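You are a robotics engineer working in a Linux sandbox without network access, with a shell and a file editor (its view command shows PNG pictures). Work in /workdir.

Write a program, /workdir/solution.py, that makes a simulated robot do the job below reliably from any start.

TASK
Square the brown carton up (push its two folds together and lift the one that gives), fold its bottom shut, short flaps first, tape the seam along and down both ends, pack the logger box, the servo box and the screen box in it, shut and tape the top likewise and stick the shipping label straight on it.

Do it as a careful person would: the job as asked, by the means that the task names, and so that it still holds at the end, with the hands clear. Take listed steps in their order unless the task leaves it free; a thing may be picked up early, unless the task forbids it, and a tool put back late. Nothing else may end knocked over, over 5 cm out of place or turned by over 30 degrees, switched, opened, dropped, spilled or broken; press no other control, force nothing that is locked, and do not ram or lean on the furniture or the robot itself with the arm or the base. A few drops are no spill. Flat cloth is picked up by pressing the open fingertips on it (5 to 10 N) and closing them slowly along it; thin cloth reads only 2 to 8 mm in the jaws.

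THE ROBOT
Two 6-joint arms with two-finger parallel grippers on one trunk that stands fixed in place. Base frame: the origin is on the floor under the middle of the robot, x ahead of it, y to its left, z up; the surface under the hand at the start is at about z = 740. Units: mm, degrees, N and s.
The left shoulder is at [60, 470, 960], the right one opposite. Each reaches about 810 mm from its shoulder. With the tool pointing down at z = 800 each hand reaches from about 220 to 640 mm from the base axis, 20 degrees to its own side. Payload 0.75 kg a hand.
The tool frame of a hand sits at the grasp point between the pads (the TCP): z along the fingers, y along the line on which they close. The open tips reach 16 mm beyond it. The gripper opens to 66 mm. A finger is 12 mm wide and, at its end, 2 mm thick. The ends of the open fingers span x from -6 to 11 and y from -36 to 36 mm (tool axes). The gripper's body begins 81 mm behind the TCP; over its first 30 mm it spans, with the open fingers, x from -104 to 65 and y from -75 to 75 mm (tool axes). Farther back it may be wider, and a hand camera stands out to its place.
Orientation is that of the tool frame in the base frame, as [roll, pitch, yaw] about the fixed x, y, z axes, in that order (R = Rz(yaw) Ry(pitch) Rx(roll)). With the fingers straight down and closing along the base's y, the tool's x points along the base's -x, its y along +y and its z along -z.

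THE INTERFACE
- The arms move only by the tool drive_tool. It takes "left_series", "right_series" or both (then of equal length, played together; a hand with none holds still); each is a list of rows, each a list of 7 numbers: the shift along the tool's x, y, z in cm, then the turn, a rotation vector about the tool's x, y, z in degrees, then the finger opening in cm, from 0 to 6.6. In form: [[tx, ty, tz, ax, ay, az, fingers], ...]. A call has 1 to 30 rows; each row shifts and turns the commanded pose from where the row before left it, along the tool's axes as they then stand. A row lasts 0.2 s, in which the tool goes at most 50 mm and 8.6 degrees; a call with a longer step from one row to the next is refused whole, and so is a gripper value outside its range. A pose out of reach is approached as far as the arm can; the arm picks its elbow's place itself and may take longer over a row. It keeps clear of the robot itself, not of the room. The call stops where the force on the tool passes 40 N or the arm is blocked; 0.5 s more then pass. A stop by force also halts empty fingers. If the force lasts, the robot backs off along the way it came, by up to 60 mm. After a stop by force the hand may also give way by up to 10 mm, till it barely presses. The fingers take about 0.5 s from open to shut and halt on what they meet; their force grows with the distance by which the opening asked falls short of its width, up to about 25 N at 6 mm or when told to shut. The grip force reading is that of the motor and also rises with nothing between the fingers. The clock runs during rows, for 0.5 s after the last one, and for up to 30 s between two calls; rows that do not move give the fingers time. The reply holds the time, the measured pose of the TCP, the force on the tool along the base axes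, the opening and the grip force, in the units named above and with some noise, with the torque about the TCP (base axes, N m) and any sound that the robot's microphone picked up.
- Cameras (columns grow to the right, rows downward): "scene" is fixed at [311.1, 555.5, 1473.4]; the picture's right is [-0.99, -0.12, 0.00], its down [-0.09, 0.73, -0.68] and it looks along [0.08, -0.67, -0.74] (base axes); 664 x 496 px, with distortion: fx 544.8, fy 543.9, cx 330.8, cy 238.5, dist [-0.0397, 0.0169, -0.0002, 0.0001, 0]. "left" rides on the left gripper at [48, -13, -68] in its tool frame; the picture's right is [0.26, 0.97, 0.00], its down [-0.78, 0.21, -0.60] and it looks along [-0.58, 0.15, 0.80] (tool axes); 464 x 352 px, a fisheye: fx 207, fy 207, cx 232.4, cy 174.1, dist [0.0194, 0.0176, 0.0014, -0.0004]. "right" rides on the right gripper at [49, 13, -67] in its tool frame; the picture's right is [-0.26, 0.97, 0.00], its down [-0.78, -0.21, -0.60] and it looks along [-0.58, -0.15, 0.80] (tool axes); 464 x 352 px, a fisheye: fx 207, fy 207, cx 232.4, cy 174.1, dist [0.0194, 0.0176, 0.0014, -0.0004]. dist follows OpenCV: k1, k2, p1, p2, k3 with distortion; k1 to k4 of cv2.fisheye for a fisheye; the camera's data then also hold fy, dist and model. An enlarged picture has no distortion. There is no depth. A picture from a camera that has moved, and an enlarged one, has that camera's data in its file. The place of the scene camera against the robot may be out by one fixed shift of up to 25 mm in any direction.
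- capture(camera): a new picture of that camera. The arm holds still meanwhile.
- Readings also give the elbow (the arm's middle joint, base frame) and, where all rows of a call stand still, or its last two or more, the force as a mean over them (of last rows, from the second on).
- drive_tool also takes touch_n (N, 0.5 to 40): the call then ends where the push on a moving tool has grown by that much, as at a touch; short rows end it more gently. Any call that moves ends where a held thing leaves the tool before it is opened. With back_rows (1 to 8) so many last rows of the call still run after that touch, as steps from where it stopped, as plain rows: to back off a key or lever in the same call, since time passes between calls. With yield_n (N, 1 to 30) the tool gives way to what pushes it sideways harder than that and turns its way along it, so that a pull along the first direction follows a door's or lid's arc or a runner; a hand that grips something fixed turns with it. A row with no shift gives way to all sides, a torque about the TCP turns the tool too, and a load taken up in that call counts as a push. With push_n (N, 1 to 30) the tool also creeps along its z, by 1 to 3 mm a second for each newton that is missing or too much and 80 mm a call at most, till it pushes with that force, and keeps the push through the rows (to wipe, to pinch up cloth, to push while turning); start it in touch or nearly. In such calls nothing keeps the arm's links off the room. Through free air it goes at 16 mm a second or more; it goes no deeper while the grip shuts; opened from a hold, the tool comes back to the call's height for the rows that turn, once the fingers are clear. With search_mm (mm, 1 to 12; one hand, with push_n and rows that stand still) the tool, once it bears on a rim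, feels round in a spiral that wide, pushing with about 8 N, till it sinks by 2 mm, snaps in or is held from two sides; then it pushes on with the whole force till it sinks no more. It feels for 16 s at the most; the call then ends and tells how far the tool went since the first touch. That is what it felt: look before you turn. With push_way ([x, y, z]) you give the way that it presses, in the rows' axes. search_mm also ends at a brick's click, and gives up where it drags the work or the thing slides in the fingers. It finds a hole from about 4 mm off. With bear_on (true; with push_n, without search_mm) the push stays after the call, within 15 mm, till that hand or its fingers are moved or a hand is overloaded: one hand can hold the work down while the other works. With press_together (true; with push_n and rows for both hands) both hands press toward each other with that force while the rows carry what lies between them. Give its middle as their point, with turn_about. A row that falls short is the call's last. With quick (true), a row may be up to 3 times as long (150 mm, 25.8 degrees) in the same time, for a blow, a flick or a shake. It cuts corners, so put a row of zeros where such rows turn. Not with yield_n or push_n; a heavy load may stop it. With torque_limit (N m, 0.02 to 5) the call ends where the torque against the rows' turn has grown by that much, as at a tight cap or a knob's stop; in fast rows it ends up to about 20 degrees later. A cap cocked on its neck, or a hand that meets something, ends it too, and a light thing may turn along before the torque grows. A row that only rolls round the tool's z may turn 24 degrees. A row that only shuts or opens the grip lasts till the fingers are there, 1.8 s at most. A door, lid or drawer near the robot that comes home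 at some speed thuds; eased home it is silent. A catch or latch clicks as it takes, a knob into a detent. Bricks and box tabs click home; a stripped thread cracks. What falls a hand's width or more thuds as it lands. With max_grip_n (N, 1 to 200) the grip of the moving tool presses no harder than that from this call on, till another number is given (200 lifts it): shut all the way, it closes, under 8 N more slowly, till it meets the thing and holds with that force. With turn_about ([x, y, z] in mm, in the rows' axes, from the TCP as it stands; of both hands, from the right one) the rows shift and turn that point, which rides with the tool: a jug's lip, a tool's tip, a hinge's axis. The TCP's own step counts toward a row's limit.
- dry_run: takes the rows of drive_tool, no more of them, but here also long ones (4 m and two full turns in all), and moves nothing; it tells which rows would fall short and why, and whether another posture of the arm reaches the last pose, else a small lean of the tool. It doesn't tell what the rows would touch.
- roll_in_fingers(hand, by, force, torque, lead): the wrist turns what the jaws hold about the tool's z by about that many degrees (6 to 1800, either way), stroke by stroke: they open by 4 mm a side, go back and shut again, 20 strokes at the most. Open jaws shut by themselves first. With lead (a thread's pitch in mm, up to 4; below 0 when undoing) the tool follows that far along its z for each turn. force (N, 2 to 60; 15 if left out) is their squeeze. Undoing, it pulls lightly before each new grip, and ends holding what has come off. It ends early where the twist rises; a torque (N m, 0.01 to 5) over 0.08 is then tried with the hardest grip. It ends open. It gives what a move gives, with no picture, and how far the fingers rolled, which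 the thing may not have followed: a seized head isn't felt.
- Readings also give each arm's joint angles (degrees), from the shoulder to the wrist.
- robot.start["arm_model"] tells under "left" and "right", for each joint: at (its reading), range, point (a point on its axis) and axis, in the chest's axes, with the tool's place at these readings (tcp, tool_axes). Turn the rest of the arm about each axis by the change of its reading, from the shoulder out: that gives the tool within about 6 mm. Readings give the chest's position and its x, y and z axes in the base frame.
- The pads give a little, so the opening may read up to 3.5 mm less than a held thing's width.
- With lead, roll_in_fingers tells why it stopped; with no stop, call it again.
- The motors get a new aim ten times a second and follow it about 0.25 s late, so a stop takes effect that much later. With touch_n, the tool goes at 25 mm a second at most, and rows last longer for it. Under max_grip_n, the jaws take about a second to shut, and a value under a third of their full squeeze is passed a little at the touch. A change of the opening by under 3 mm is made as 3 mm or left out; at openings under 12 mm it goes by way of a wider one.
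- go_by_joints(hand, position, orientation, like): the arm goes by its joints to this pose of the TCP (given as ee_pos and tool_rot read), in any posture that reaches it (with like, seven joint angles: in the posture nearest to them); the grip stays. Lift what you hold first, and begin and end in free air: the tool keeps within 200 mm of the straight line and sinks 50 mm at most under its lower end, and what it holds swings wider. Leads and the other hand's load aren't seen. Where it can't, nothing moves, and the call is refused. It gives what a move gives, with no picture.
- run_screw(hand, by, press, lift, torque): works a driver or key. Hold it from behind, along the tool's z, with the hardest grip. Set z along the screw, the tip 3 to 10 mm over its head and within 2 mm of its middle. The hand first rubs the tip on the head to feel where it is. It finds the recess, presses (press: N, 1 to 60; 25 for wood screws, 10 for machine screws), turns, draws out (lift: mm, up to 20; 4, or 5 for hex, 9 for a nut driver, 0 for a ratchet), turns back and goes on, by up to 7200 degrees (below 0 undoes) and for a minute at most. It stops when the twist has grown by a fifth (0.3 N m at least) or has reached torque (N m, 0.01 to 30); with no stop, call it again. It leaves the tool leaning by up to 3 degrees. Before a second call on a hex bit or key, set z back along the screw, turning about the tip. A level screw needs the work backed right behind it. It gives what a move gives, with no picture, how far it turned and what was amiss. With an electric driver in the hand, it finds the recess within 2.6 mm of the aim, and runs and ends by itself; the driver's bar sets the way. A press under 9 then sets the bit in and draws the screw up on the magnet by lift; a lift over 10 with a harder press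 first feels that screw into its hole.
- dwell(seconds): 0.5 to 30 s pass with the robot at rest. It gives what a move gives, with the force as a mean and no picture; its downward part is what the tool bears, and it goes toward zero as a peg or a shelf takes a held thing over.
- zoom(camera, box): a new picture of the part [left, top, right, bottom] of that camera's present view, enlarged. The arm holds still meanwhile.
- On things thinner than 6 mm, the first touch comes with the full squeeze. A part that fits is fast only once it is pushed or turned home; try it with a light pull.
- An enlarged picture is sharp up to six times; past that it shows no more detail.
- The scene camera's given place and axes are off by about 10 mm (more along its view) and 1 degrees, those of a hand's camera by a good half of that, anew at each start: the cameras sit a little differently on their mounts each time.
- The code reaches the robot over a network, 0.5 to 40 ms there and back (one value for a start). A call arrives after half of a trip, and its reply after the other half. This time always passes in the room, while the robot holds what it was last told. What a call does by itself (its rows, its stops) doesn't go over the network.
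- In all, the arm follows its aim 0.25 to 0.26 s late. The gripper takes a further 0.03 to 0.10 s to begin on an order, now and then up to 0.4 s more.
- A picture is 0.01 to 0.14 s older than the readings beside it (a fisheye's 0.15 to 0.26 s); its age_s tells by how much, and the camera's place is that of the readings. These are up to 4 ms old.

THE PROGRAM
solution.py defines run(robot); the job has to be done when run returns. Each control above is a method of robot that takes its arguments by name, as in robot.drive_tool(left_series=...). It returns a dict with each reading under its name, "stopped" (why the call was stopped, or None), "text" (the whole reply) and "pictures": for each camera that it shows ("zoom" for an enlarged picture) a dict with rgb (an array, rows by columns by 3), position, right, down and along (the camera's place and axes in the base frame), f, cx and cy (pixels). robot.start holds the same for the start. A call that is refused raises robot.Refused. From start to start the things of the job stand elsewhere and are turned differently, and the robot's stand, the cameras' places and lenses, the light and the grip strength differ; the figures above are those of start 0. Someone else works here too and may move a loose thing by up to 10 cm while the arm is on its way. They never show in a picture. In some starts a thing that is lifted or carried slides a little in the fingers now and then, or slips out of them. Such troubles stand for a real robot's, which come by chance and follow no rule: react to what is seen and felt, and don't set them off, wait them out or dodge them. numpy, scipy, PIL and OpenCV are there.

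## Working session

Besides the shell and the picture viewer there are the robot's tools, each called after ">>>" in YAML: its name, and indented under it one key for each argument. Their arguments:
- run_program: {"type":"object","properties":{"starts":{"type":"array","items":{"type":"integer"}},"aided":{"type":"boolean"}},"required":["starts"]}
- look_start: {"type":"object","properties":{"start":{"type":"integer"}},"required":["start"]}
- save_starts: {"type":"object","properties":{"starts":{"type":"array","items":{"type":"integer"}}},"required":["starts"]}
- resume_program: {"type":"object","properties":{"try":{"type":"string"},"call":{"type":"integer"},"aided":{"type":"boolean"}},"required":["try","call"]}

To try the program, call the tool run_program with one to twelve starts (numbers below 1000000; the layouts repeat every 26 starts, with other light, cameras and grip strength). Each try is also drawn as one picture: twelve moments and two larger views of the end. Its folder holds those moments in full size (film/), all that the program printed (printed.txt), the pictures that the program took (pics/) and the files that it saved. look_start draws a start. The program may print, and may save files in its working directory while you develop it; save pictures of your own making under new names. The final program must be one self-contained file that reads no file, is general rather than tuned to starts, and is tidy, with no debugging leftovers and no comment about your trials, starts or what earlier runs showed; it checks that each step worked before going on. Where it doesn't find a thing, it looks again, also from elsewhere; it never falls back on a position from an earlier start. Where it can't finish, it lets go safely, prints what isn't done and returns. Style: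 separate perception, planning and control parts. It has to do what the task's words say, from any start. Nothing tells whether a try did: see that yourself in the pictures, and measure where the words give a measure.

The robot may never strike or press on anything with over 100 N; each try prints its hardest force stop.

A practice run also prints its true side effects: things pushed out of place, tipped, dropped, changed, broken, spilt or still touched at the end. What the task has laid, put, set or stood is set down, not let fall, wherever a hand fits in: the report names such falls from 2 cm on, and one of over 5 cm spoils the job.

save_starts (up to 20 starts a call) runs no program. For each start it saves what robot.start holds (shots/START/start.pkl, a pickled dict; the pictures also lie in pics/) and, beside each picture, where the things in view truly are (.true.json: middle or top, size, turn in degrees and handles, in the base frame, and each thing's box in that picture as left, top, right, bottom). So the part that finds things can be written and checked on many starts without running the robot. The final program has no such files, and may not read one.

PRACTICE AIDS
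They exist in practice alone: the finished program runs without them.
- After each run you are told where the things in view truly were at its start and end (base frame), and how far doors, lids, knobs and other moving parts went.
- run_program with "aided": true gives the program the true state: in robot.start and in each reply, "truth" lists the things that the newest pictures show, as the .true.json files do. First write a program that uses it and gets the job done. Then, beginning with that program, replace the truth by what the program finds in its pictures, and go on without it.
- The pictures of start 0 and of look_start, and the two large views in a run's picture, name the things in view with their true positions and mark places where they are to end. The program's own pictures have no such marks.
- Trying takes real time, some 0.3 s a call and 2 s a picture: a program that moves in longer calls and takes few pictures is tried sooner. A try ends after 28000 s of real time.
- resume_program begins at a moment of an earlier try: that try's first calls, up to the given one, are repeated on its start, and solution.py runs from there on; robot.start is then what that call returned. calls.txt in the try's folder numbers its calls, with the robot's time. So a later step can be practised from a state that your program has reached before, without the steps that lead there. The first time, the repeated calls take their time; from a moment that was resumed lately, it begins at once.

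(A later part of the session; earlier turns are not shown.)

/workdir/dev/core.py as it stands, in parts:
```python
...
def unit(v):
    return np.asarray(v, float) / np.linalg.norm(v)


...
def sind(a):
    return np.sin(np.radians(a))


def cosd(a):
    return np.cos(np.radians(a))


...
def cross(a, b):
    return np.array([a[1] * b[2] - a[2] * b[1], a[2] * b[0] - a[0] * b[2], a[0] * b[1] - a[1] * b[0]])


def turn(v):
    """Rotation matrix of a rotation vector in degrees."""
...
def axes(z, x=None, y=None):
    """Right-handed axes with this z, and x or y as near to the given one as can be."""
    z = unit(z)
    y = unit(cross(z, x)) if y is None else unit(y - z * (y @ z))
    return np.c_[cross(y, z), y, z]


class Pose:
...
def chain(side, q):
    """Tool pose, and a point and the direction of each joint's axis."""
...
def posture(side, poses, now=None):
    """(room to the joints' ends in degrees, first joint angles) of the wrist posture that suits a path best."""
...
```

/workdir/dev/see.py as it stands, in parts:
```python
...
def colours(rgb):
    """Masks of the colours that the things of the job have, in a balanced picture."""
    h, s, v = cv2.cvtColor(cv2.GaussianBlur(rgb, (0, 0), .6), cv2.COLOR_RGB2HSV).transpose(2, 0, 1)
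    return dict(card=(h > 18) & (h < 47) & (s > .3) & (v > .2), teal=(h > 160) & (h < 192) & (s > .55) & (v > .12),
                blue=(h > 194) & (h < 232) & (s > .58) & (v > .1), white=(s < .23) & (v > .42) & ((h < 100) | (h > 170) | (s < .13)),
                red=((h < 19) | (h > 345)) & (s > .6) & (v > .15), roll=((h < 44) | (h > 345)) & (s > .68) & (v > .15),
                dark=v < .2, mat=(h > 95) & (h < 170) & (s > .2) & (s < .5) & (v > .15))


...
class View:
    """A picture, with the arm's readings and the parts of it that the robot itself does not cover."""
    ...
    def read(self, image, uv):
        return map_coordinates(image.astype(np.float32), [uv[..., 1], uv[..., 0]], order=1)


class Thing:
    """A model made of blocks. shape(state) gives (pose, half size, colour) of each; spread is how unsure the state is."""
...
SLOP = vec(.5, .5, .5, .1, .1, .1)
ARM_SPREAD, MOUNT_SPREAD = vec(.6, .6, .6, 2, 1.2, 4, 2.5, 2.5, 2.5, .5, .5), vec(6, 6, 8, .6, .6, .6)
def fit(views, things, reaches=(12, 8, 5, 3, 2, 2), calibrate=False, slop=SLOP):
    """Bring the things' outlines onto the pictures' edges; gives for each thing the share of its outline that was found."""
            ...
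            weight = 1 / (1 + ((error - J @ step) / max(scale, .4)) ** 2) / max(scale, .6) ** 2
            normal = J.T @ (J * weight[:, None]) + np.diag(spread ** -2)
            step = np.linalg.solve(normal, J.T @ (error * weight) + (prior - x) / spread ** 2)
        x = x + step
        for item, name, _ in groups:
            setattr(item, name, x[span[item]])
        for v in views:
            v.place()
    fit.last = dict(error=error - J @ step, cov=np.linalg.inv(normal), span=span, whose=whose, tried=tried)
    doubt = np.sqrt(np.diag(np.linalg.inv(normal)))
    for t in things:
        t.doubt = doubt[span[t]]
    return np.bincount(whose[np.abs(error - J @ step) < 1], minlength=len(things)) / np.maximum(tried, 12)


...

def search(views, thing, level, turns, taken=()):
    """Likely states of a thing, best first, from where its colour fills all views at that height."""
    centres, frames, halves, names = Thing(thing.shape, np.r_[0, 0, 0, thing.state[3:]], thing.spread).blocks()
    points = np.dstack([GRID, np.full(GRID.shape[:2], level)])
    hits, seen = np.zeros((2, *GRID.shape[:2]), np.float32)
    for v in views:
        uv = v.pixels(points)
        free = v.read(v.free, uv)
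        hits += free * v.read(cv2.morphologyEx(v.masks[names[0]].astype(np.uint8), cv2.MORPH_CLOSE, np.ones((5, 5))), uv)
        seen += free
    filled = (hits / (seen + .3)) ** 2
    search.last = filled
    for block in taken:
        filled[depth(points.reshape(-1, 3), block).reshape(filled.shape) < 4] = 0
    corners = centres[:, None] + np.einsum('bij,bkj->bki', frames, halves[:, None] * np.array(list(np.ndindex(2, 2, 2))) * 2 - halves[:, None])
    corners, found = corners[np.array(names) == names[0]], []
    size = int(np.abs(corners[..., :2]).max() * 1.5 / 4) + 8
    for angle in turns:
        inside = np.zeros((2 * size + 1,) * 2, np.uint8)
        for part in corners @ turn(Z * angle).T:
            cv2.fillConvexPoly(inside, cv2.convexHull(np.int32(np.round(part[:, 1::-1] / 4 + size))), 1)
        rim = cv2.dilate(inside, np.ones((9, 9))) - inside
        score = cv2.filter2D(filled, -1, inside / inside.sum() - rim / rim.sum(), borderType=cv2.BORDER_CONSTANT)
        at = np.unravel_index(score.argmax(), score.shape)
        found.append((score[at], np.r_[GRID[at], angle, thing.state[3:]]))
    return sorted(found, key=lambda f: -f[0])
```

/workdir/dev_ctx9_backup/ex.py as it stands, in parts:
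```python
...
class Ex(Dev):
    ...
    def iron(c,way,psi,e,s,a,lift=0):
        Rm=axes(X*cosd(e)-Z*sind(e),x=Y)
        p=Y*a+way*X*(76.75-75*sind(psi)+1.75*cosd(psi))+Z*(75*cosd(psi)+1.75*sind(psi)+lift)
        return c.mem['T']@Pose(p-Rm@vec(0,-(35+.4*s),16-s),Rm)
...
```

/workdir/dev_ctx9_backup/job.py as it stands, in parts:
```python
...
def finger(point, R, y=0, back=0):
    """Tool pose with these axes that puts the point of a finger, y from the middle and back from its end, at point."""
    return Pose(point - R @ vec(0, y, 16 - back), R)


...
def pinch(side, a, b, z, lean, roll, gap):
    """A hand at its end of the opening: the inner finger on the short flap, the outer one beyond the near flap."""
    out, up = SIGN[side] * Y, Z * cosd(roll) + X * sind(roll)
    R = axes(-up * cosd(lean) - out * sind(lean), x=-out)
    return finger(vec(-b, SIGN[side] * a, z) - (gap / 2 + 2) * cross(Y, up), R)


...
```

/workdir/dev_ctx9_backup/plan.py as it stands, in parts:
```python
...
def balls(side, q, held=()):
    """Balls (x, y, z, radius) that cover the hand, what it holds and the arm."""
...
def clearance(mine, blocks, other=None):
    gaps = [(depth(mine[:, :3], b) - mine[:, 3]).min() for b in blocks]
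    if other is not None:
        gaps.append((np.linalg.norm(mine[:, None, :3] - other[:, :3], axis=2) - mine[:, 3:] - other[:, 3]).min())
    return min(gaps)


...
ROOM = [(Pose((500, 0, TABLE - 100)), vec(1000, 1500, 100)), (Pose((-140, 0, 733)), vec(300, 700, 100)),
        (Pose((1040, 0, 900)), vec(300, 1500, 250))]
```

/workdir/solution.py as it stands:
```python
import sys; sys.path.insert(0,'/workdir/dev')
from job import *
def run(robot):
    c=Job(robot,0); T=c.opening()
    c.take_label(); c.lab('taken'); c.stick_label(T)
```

View /workdir/tmp/m.png

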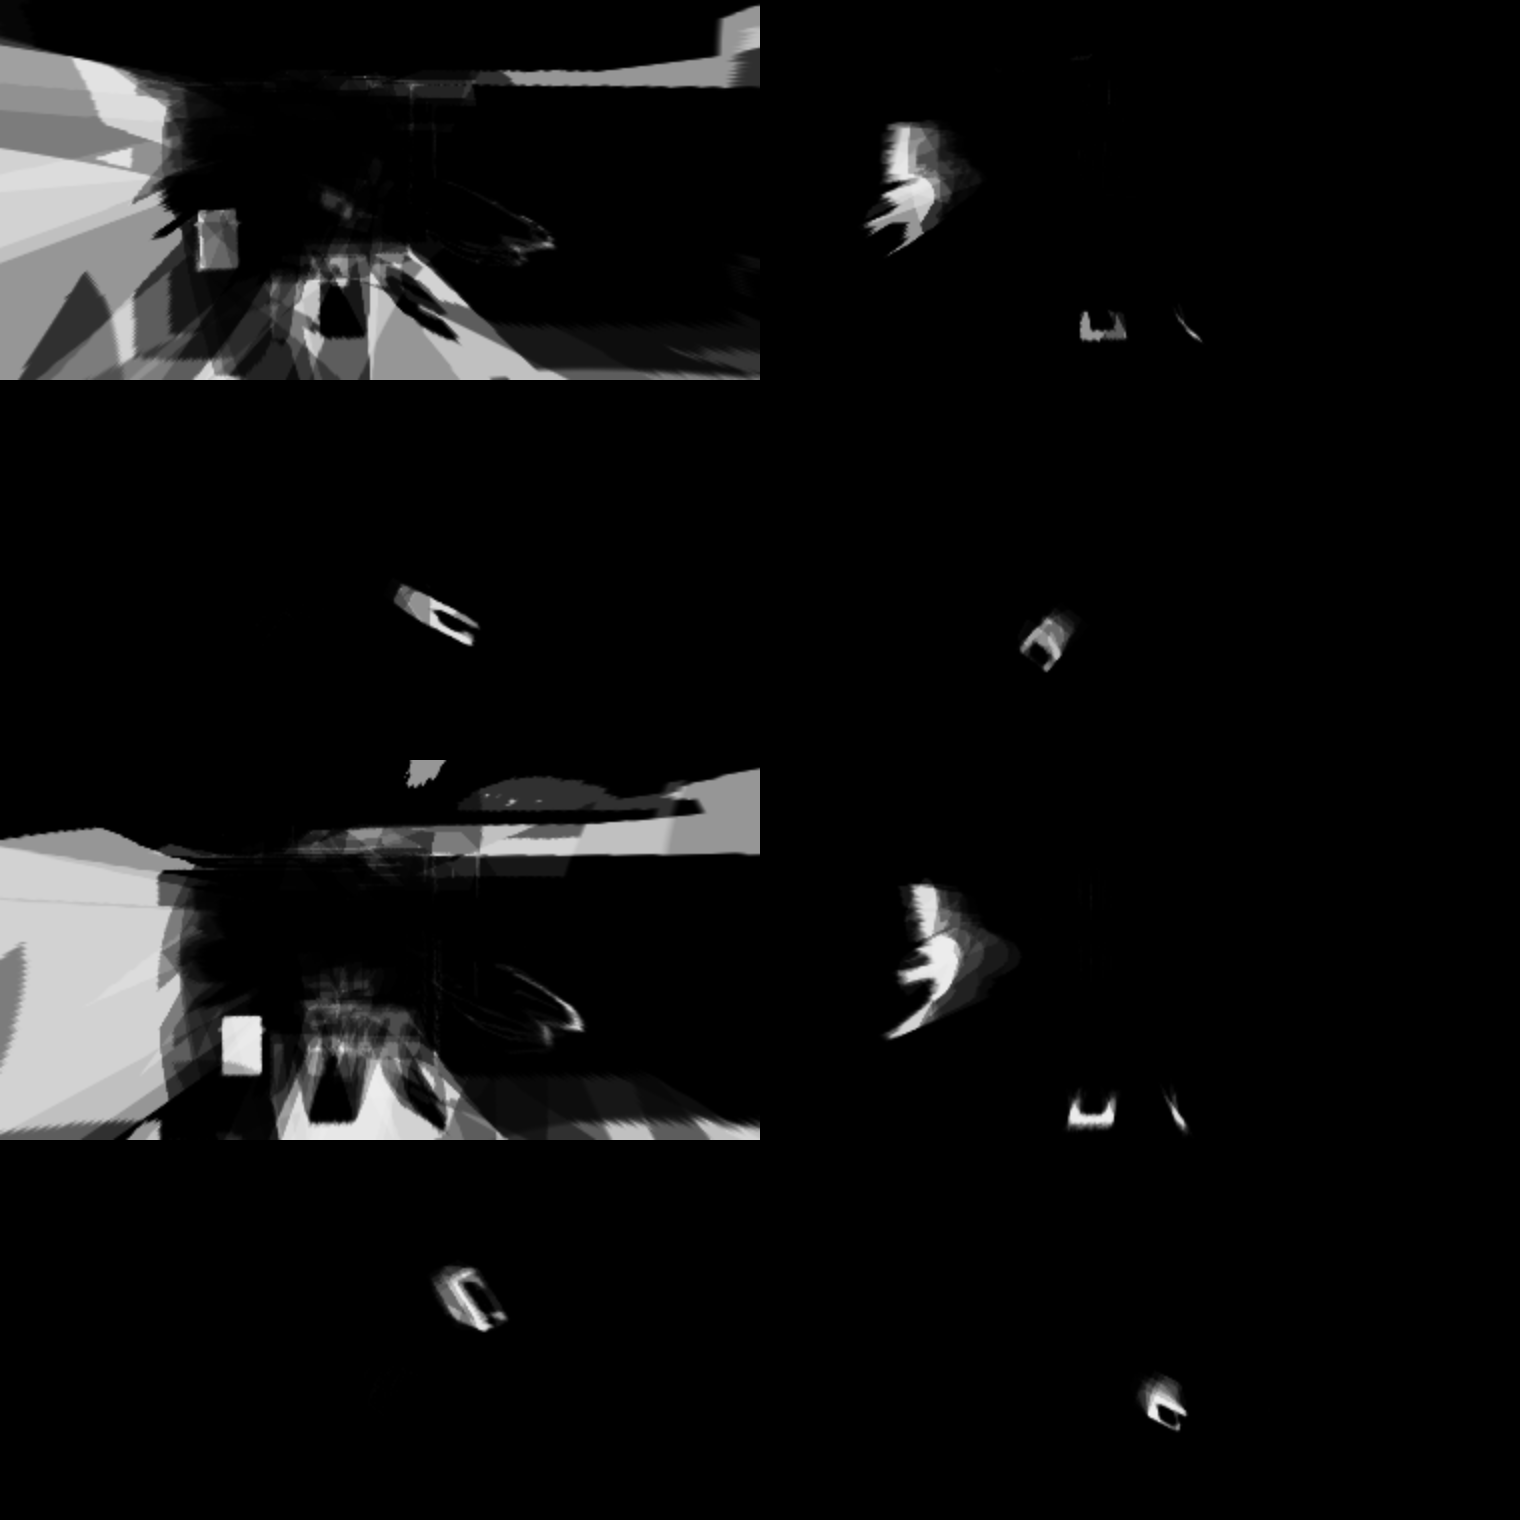

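```bash
cd /workdir; python - <<'E'
s=open('dev/see.py').read()
s=s.replace("""hits += free * v.read(cv2.morphologyEx(v.masks[names[0]].astype(np.uint8), cv2.MORPH_CLOSE, np.ones((5, 5))), uv)""","""hits += free * v.read(solid(v.masks[names[0]], names[0] in ('teal', 'blue')), uv)""")
s=s.replace('''def search(views''','''def solid(mask, convex):
    """The mask without the holes that print leaves in it."""
    mask = cv2.morphologyEx(mask.astype(np.uint8), cv2.MORPH_CLOSE, np.ones((5, 5)))
    for contour in cv2.findContours(mask, cv2.RETR_EXTERNAL, cv2.CHAIN_APPROX_SIMPLE)[0]:
        if cv2.contourArea(contour) < 8000:
            cv2.fillPoly(mask, [cv2.convexHull(contour) if convex else contour], 1)
    return mask


def search(views''')
s=s.replace("""roll=((h < 44) | (h > 345)) & (s > .68) & (v > .15)""","""roll=((h < 46) | (h > 345)) & (s > .48) & (v > .13)""")
s=s.replace("""                red=((h < 19) | (h > 345)) & (s > .6) & (v > .15), roll""","""                roll""")
s=s.replace("fit.last = dict(","fit.last = dict(normal=normal - np.diag(spread ** -2), ")
open('dev/see.py','w').write(s)
E
cat > tmp/sv.py <<'E'
import sys,time; sys.path.insert(0,'/workdir/dev')
from sdbg import *
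import see, job as J
eyes,views,tt=pickle.load(open('tmp/ba0.pkl','rb'))
for e in eyes.values(): e.shift*=0; e.arm.errors*=0
see.edges=lambda v,k,uv,o,r:(np.zeros(len(uv)),v.read(v.free,uv+o*5)*v.read(v.free,uv-o*5)>.99)
rng=np.random.default_rng(0); black=np.zeros((352,464,3),np.uint8)
lay=[[330,-40,-90,2.7],[410,-160,-95,2.7],[390,-120,-60,2.7]]
blocks=ROOM+[(Pose((500,0,760)),vec(400,900,60)),(Pose((0,-890,1000)),vec(1500,300,1000)),(Pose((900,0,900)),vec(260,1500,200))]
park={h:ik(h,Pose((300,SIGN[h]*400,1000),axes(-Z,y=Y)),vec(0,0,0,0,90,0)) for h in SIDES}
def info(h,q):
    e=eyes[h]; e.arm.q=q; e.arm.gap=66; out=[]
    for L in lay:
        v=View(e,black); t=Thing(lying_carton,L,[50,50,20,0]); fit([v],[t],(2,),True); N=fit.last['normal']*.5; n=len(N)
        s=np.arange(4,10); k=np.r_[0:3,10:n]; Ns=N[np.ix_(s,s)]+np.diag(SLOP**-2); M=N[np.ix_(k,k)]-N[np.ix_(k,s)]@np.linalg.solve(Ns,N[np.ix_(s,k)])
        F=np.zeros((37,37)); i=np.r_[0:3,3+17*(h=='right'):20+17*(h=='right')]; F[np.ix_(i,i)]=M; out.append(F); fit.last['normal']*=0
    return np.array(out)
C=[]
for h in SIDES:
    o=SIDES[h=='left']; n=0
    while n<260:
        p=vec(rng.uniform(230,560),rng.uniform(-350,100)+SIGN[h]*100,rng.uniform(860,1030)); z=unit(vec(rng.uniform(-.9,.9),rng.uniform(-1,1)-SIGN[h]*.3,-1))
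        P=Pose(p,axes(z,x=turn(Z*rng.uniform(0,360))@X)); q=ik(h,P,vec(0,0,0,0,rng.choice([90,90,-90]),0),12,True)
        if q is None or q[2]<40 or abs(q[3])>130 or abs(q[5])>150: continue
        c=P@eyes[h].mount
        if unit(c.R[:,2]-.2*c.R[:,1])@unit(vec(370,-180,745)-c.p)<.88 or clearance(balls(h,q),blocks,balls(o,park[o]))<35: continue
        C.append((h,q.round(),info(h,q.round()))); n+=1
T=Pose((325,0,880)); B=J.BENCH(900); W=[]
for h in SIDES:
    for P in (T@J.pinch(h,*J.PINCH[9]),J.finger(vec(330,SIGN[h]*150,745),axes(-Z*cosd(47)-SIGN[h]*Y*sind(47),x=X)),J.finger(vec(330,SIGN[h]*110,820),axes(-SIGN[h]*Y-.15*Z,x=-Z)),Pose((400,SIGN[h]*450,770),axes(-Z,y=Y)),Pose((330,0,790),axes(-Z,y=Y))): W.append((h,P))
W+=[('left',B@J.iron(vec(30,-40,0),0)),('right',Pose((400,-150,1000),axes(vec(.7,.7,-.4),y=Z))),('right',Pose((480,-300,815),axes(vec(1,0,-.2),x=Y)))]
G=[]
for h,P in W:
    q=posture(h,[P])[1]
    if q is None: print('unreach',h,P.p); continue
    t,pts,d=chain(h,q); pts=pts[[0,1,2,3,4,5,0,0]]; d=np.vstack([d,X,Y]); A=np.r_[np.radians(np.cross(d,t.p-pts)).T,d.T*1.2]
    g=np.zeros((6,37)); k=3+17*(h=='right'); g[:,k:k+6]=A[:,:6]; g[:3,k+6:k+9]=np.eye(3); g[:,k+9:k+11]=A[:,6:]
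    g[0,0]=g[1,1]=-1; g[:3,2]=-np.radians(np.cross(Z,t.p-vec(370,-100,0))); g[5,2]=-1.2; G.append(g)
G=np.vstack(G); P0=np.diag(np.r_[50,50,20,ARM_SPREAD,MOUNT_SPREAD,ARM_SPREAD,MOUNT_SPREAD]**-2.)
cost=lambda F: np.mean([np.trace(G@np.linalg.solve(f+P0,G.T)) for f in F])/len(W)
pickle.dump((C,G,P0,len(W)),open('tmp/sv.pkl','wb'))
for n in (4,6,8,12):
    sel=[i for h in SIDES for i in rng.choice([k for k,c in enumerate(C) if c[0]==h],n,False)]
    for it in range(2):
        for j in range(len(sel)):
            F=sum(C[i][2] for k,i in enumerate(sel) if k!=j); sel[j]=min((k for k,c in enumerate(C) if c[0]==C[sel[j]][0] and k not in sel[:j]+sel[j+1:]),key=lambda k:cost(F+C[k][2]))
    F=sum(C[i][2] for i in sel); v=np.sqrt(np.diag(G@np.linalg.solve(F[0]+P0,G.T)).reshape(-1,6).mean(0)); print(n,np.sqrt(cost(F)),v)
    if n==6:
        for i in sel: print(C[i][0],C[i][1].astype(int).tolist(),fk(C[i][0],C[i][1]).p.round())
E
time python tmp/sv.py
```

```text
4 1.8057508038774324 [1.1 0.8 1.  0.4 0.5 0.5]
6 1.3841373594189184 [0.7 0.6 0.8 0.3 0.4 0.5]
left [82, 35, 69, -32, 68, 104] [233. -58. 928.]
left [17, 38, 80, -123, -70, 12] [501. 171. 896.]
left [75, 21, 101, -36, 40, -80] [260.  14. 890.]
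left [41, 7, 131, 92, 13, -102] [354. 155. 884.]
left [46, 47, 61, 53, 77, 50] [332. -35. 903.]
left [19, 30, 86, 48, 50, 141] [536. 186. 910.]
right [52, 13, 119, 126, -49, 88] [ 394. -240.  885.]
right [-2, -40, 156, 60, 52, -28] [ 263. -341.  972.]
right [69, -16, 144, -56, 40, -30] [ 262. -240.  929.]
right [77, 32, 84, -30, 89, 89] [249. -96. 894.]
right [-3, 27, 91, 16, 100, -99] [ 398. -433.  909.]
right [29, 28, 72, 40, 92, 105] [ 396. -137.  995.]
8 1.230587146613105 [0.6 0.5 0.6 0.3 0.4 0.5]
12 1.0811118368662873 [0.5 0.4 0.5 0.3 0.4 0.5]
real	0m27.032s
user	0m26.821s
sys	0m0.775s
```

```bash
cd /workdir; cat tmp/s13.py; python tmp/s13.py | cut -c1-200; cat runs/088_start0/solution.py; echo ----; cat runs/017_start0/solution.py; echo ----; cat runs/025_start0/solution.py; echo ----; cat runs/036_start0/solution.py
```

```text
import sys; sys.path.insert(0,'/workdir/dev')
from job import *
import json,glob,itertools
names=set()
for i in range(26):
    t={}
    for f in glob.glob(f'/workdir/shots/{i}/pics/*.true.json'):
        for k in json.load(open(f))['things']: t[k['name']]=k
    names|=set(t)
    o=[]
    for n in ('logger box','servo box','screen box'):
        if n not in t: o.append('-'); continue
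        b=t[n]; sz=b['size']; yaw=b['yaw']+(90 if sz[1]>sz[0] else 0); best=None
        for h in SIDES:
            for tilt,side,dy in itertools.product(range(-60,61,5),(0,-10,10),(0,-10,10,-20,20)):
                R=turn(Z*(yaw+dy))@turn(Y*tilt)@turn(X*side)@axes(-Z,y=Y)
                q=ik(h,finger(vec(*b['centre'][:2],740+sz[2]-14),R),None,None)
                if q is None or q[2]<35: continue
                cost=abs(tilt)+abs(side)*5+abs(dy)*2
                if best is None or cost<best[0]: best=(cost,h[0],tilt,side,dy)
        o.append(f"{f0(b['centre'][:2])}{best and best[1:]}")
    print(i,*o,[f0(v['centre']) for k,v in t.items() if 'cloth' in k])
print(names)
0 [542 143]('l', 0, 0, 0) [605 -196]('r', 10, 0, 0) [520 -31]('r', -15, 0, 0) []
1 [364 184]('l', 0, 0, 0) [584 179]('l', -5, 0, 0) [569 -72]('r', -25, 0, 0) []
2 [562 185]('l', 0, 0, 0) [381 85]('l', 0, 0, 0) [584 -85]('r', -30, 0, 0) []
3 [556 28]('l', -25, 0, 0) [569 125]('l', -25, 0, 10) [627 -256]('r', -5, 0, 0) []
4 [365 207]('l', 0, 0, 0) [574 119]('l', -20, 0, 0) [638 -90]('r', 30, 0, 0) []
5 [413 154]('l', 0, 0, 0) [567 37]('l', 25, 0, 0) [604 -144]('r', -15, 0, 0) []
6 [458 80]('l', 0, 0, 0) [581 -155]('r', -10, 0, 0) [552 -281]('r', 0, 0, 0) []
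7 [454 226]('l', 0, 0, 0) [647 112]('l', 50, 0, -20) [565 6]('r', 35, 0, 0) []
8 [317 213]('l', 0, 0, 0) [456 180]('l', 0, 0, 0) [608 67]('r', 60, 0, 0) []
9 [611 29]('l', -35, 0, 0) [583 161]('l', 10, 0, 0) [674 -129]('r', 55, 0, 0) []
10 [610 100]('l', 40, 0, 0) [591 -210]('r', 0, 0, 0) [599 -87]('r', 30, 0, 0) []
11 [448 79]('l', 0, 0, 0) [322 131]('l', 0, 0, 0) [634 -120]('r', 50, 0, 10) []
12 [338 125]('l', 0, 0, 0) [603 108]('l', -20, 0, 0) [590 -15]('l', -45, 0, 0) []
13 [416 98]('l', 0, 0, 0) [609 55]('l', -30, 0, 0) [640 -103]('r', -60, 0, 20) []
14 [601 -39]('l', 50, 0, 0) [397 181]('l', 0, 0, 0) [576 -185]('r', 0, 0, 0) ['[577 343 763]']
15 [383 202]('l', 0, 0, 0) [609 54]('r', 60, 0, 0) [606 -82]('r', -40, 0, -10) []
16 [290 148]('l', 0, 0, 0) [522 178]('l', 0, 0, 0) [393 137]('l', 0, 0, 0) ['[627 393 763]']
17 [356 210]('l', 0, 0, 0) [581 150]('l', -10, 0, 0) [608 -150]('r', -30, 0, -10) []
18 [324 138]('l', 0, 0, 0) [438 222]('l', 0, 0, 0) [613 -155]('r', 20, 0, 0) []
19 [391 125]('l', 0, 0, 0) [565 136]('l', -5, 0, 0) [508 47]('l', -10, 0, 0) []
20 [581 -31]('l', -40, 0, 0) [449 152]('l', 0, 0, 0) [583 135]('l', -15, 0, 0) []
21 [526 27]('l', 15, 0, 0) [462 -126]('r', 0, 0, 0) [450 213]('l', 0, 0, 0) []
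22 [370 219]('l', 0, 0, 0) [304 68]('l', 0, 0, 0) [539 197]('l', 0, 0, 0) ['[627 393 763]']
23 [322 121]('l', 0, 0, 0) [583 -35]('r', 50, 0, 0) [492 116]('l', 0, 0, 0) []
24 [387 172]('l', 0, 0, 0) [543 47]('l', -15, 0, 0) [612 -81]('r', 35, 0, -10) []
25 [417 166]('l', 0, 0, 0) [611 165]('l', 20, 0, 0) [639 -165]('r', -25, 0, 0) []
{'brown carton right top flap', 'brown carton left wall', 'brown carton left top flap', 'brown carton', 'yellow cloth', 'brown carton front top flap', 'shipping label', 'brown carton right bottom flap
import sys; sys.path.insert(0,'/workdir/dev')
from job import *
def run(robot):
    c=Job(robot,0); T=c.mem['T']
    for name,side,x,ahead,y,z,tilt in (('logger box','left',5,20,-31,0,13),('servo box','right',24,5,31,0,12),('screen box','right',10,15,-31,41,18)):
        box,size=c.find_box(name)
        c.shift_box(side,box,size,T@Pose((x,y,747+z+size[2]/2-T.p[2])),tilt,925,12,ahead); c.park(side); T=c.opening(); print(c.T(name))
    c.fold_short_flaps(T); c.fold_near_flap(T); c.park(*SIDES); T=c.opening()
    c.carry(T,BENCH(T.p[2]),4); T=c.opening()
----
import sys; sys.path.insert(0,'/workdir/dev')
from dbg import *
def run(robot):
    c=Dev(robot,0); L,R=c['left'],c['right']; K=[]
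    tip=lambda p,Rm:Pose(p-Rm[:,2]*16,Rm)
    now=lambda: c.now('left wall')
    bw=c.T('brown carton back wall'); a=vec(*bw['pivot'])-vec(*c.T('brown carton left wall')['centre']); u=unit(a*vec(1,1,0)); v=cross(Z,u); o=vec(*bw['centre'][:2],740)-150*u
    P=lambda a,z,w=0: o+u*a+v*w+Z*z
    tl,tr=48,47
    RL=axes(u*sind(tl)-Z*cosd(tl),x=-v); RR=axes(-u*sind(tr)-Z*cosd(tr),x=-v)
    def log():
        pv=vec(*c.T('brown carton back wall')['pivot']); tp=R.pose.at(0,0,16)
        for A in (L,R): K.append((A.side,A.q,ik(A.side,A.sent,A.q),A.force,A.moment))
        pickle.dump(K,open('K.pkl','wb'))
        return f"{R.force@u:.0f}/{L.force@u:.0f},z{tp[2]-pv[2]:.1f},u{(tp-pv)@u:.0f}:{now()}"
    c.jump('left',tip(P(-130,100),RL)); c.jump('right',tip(P(280,100),RR))
    c.move(dict(left=tip(P(-116,12),RL),right=tip(P(275,12),RR)),grip=dict(left=0,right=0)); c.trim(*SIDES); c.cap('scene')
    c.move(dict(left=tip(P(-116,-2),RL),right=tip(P(275,-2),RR)),speed=30); c.show('down')
    z0=R.pose.at(0,0,16)[2]-740; print('tip on table',z0,L.pose.at(0,0,16)[2]-740)
    hz=z0+7.5
    c.move(dict(right=tip(P(267,hz),RR)),speed=30); c.trim('right',tol=.6)
    out=[]
    for d in range(0,-60,-3):
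        for A in (L,R): A.fix[:3]-=.5*v*(A.error[:3]@v)
        R.fix[2]-=.5*R.error[2]
        c.move(dict(right=tip(P(260+d,hz),RR),left=L.goal+u*(1.5 if d<-8 else 0)),speed=30,relax=False); out.append(log())
        if R.force@u>27 or now()>5: break
    print(*out); c.show('pushed'); out=[]
    for k in range(8):
        c.move(dict(right=R.goal+Z*3),speed=30,relax=False); out.append(log())
    print(*out); c.show('lifted'); c.mem.update(u=u,v=v,o=o); c.cap('scene'); c.carton()
    if now()<5: return
    th=now(); t=R.pose.at(0,0,16); H=t-150*(u*cosd(th)+Z*sind(th))
    L.fix[:]=0; R.fix[:]=0; Lp=L.pose-Z*3
    for th in range(15,100,10):
        c.move(dict(right=tip(H+(150-8)*(u*cosd(th)+Z*sind(th)),RR),left=Lp),speed=40,relax=False); print(th,log(),f0(R.force),f0(R.error))
    c.cap('scene'); c.carton()
    c.move(dict(right=R.goal+Z*15+u*25),speed=30); c.carton()
    c.call('dwell',seconds=3);c.cap('scene'); c.carton()
    c.call('dwell',seconds=20);c.cap('scene'); c.carton()
----
import sys; sys.path.insert(0,'/workdir/dev')
from dbg import *
import time
def run(robot):
    c=Dev(robot,0); L,R=c['left'],c['right']; u,v=c.mem['u'],c.mem['v']
    tip=lambda p,Rm:Pose(p-Rm[:,2]*16,Rm)
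    now=lambda: c.now('left wall')
    c.cap('scene'); th=now(); t=R.pose.at(0,0,16); H=t-150*(u*cosd(th)+Z*sind(th)); print(H,th)
    c.move(dict(left=[L.goal-u*15+Z*15,L.goal-u*120+Z*250]))
    def at(th,r=143):
        tl=np.interp(th,[90,140],[47,5]); return tip(H+r*(u*cosd(th)+Z*sind(th)),axes(-u*sind(tl)-Z*cosd(tl),x=-v))
    def back(top):
        out=[]
        for th in range(top,25,-10):
            c.move(dict(right=at(th,min(143+(top-th)*.7,165))),speed=60,relax=False); out.append(f'{th}:{now()}')
        print(' back',*out)
    for top in (120,):
        for th in range(100,171,10):
            c.move(dict(right=at(th)),speed=40,relax=False); print(th,now(),f0(R.force),f0(R.error),f0(c.T('brown carton')['centre']))
        c.cap('scene'); c.carton(); back(170)
    c.cap('scene'); c.carton()
----
import sys; sys.path.insert(0,'/workdir/dev')
from dbg import *
def run(robot):
    c=Dev(robot,0); L,R=c['left'],c['right']
    c.move(dict(right=R.goal+vec(0,-100,200),left=L.goal+Z*60))
    B=c.box(); u,v,w=B.R.T
    t=unit(Z-Y)
    def hold(B,gap,tau=8): return {h:B@tip(vec(-SIGN[h]*(113.5+gap+6*sind(tau)),0,25),axes(SIGN[h]*X*cosd(tau)-t*sind(tau),x=-t)) for h in SIDES}
    up=B+Z*80; end=Pose((320,0,740+120.5+35),np.c_[-Y,-Z,X])
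    P=[up]+[up.toward(end,k/8) for k in range(1,9)]
    for h in SIDES:
        m,q=posture(h,[hold(p,0)[h] for p in [B]+P]); print(h,m,q); c.jump(h,hold(B,25)[h]+Z*90,q)
    c.move(hold(B,12),grip=dict(left=66,right=66)); c.trim(*SIDES); c.move(hold(B,0),speed=30)
    for h in SIDES: c[h].push=(SIGN[h]*u*10,16*Z)
    c.move(hold(B,0),speed=30); c.show(f'clamped')
    c.move({h:[hold(p,0)[h] for p in P] for h in SIDES},speed=100,spin=30); c.show('up'); c.box()
    end=end-Z*35
    c.move(hold(end,0),speed=50); c.show('down'); c.box()
    for h in SIDES: c[h].push=(0*u,16*Z)
    c.move(hold(end,0),speed=50); c.move(hold(end,30),speed=80); B=c.box(); u,v,w=B.R.T
    def arc(H,n):
        def at(phi):
            r=np.interp(phi,[0,90,135],[62,62,50]); d=Z*cosd(phi)+n*sind(phi); o=Z*sind(phi)-n*cosd(phi); a=np.interp(phi,[0,45,90,135],[82,50,42,28])
            return tip(H+d*r+o*np.interp(phi,[45,90],[2.5,6]),axes(-Z*cosd(a)+n*sind(a),x=-n))
        return at
    A=dict(left=arc(B.at(-111.75,-41.7,0),u),right=arc(B.at(111.75,-41.7,0),-u))
    for h in SIDES: print(posture(h,[A[h](p) for p in range(-20,140,20)],c[h].q))
    c.move({h:A[h](-15) for h in SIDES},grip=dict(left=56,right=56)); c.trim(*SIDES); c.cap('scene')
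    nw=lambda:f"{c.now('left bottom flap')}/{c.now('right bottom flap')}"
    for p in range(0,146,9):
        ok=c.follow({h:[A[h](p)] for h in SIDES},speed=60); print(p,nw(),c.now('left wall'),f0(L.force),f0(R.force),f0(L.fix[:3]),f0(R.fix[:3]))
        if not ok or max(L.force[2],R.force[2])>22: break
    c.box()
    for h in SIDES: c[h].fix[:]=0
    c.move({h:[A[h](q) for q in range(p,50,-15)] for h in SIDES},speed=60)
    c.move({h:c[h].goal+Z*70+SIGN[h]*Y*50 for h in SIDES}); c.box()
```

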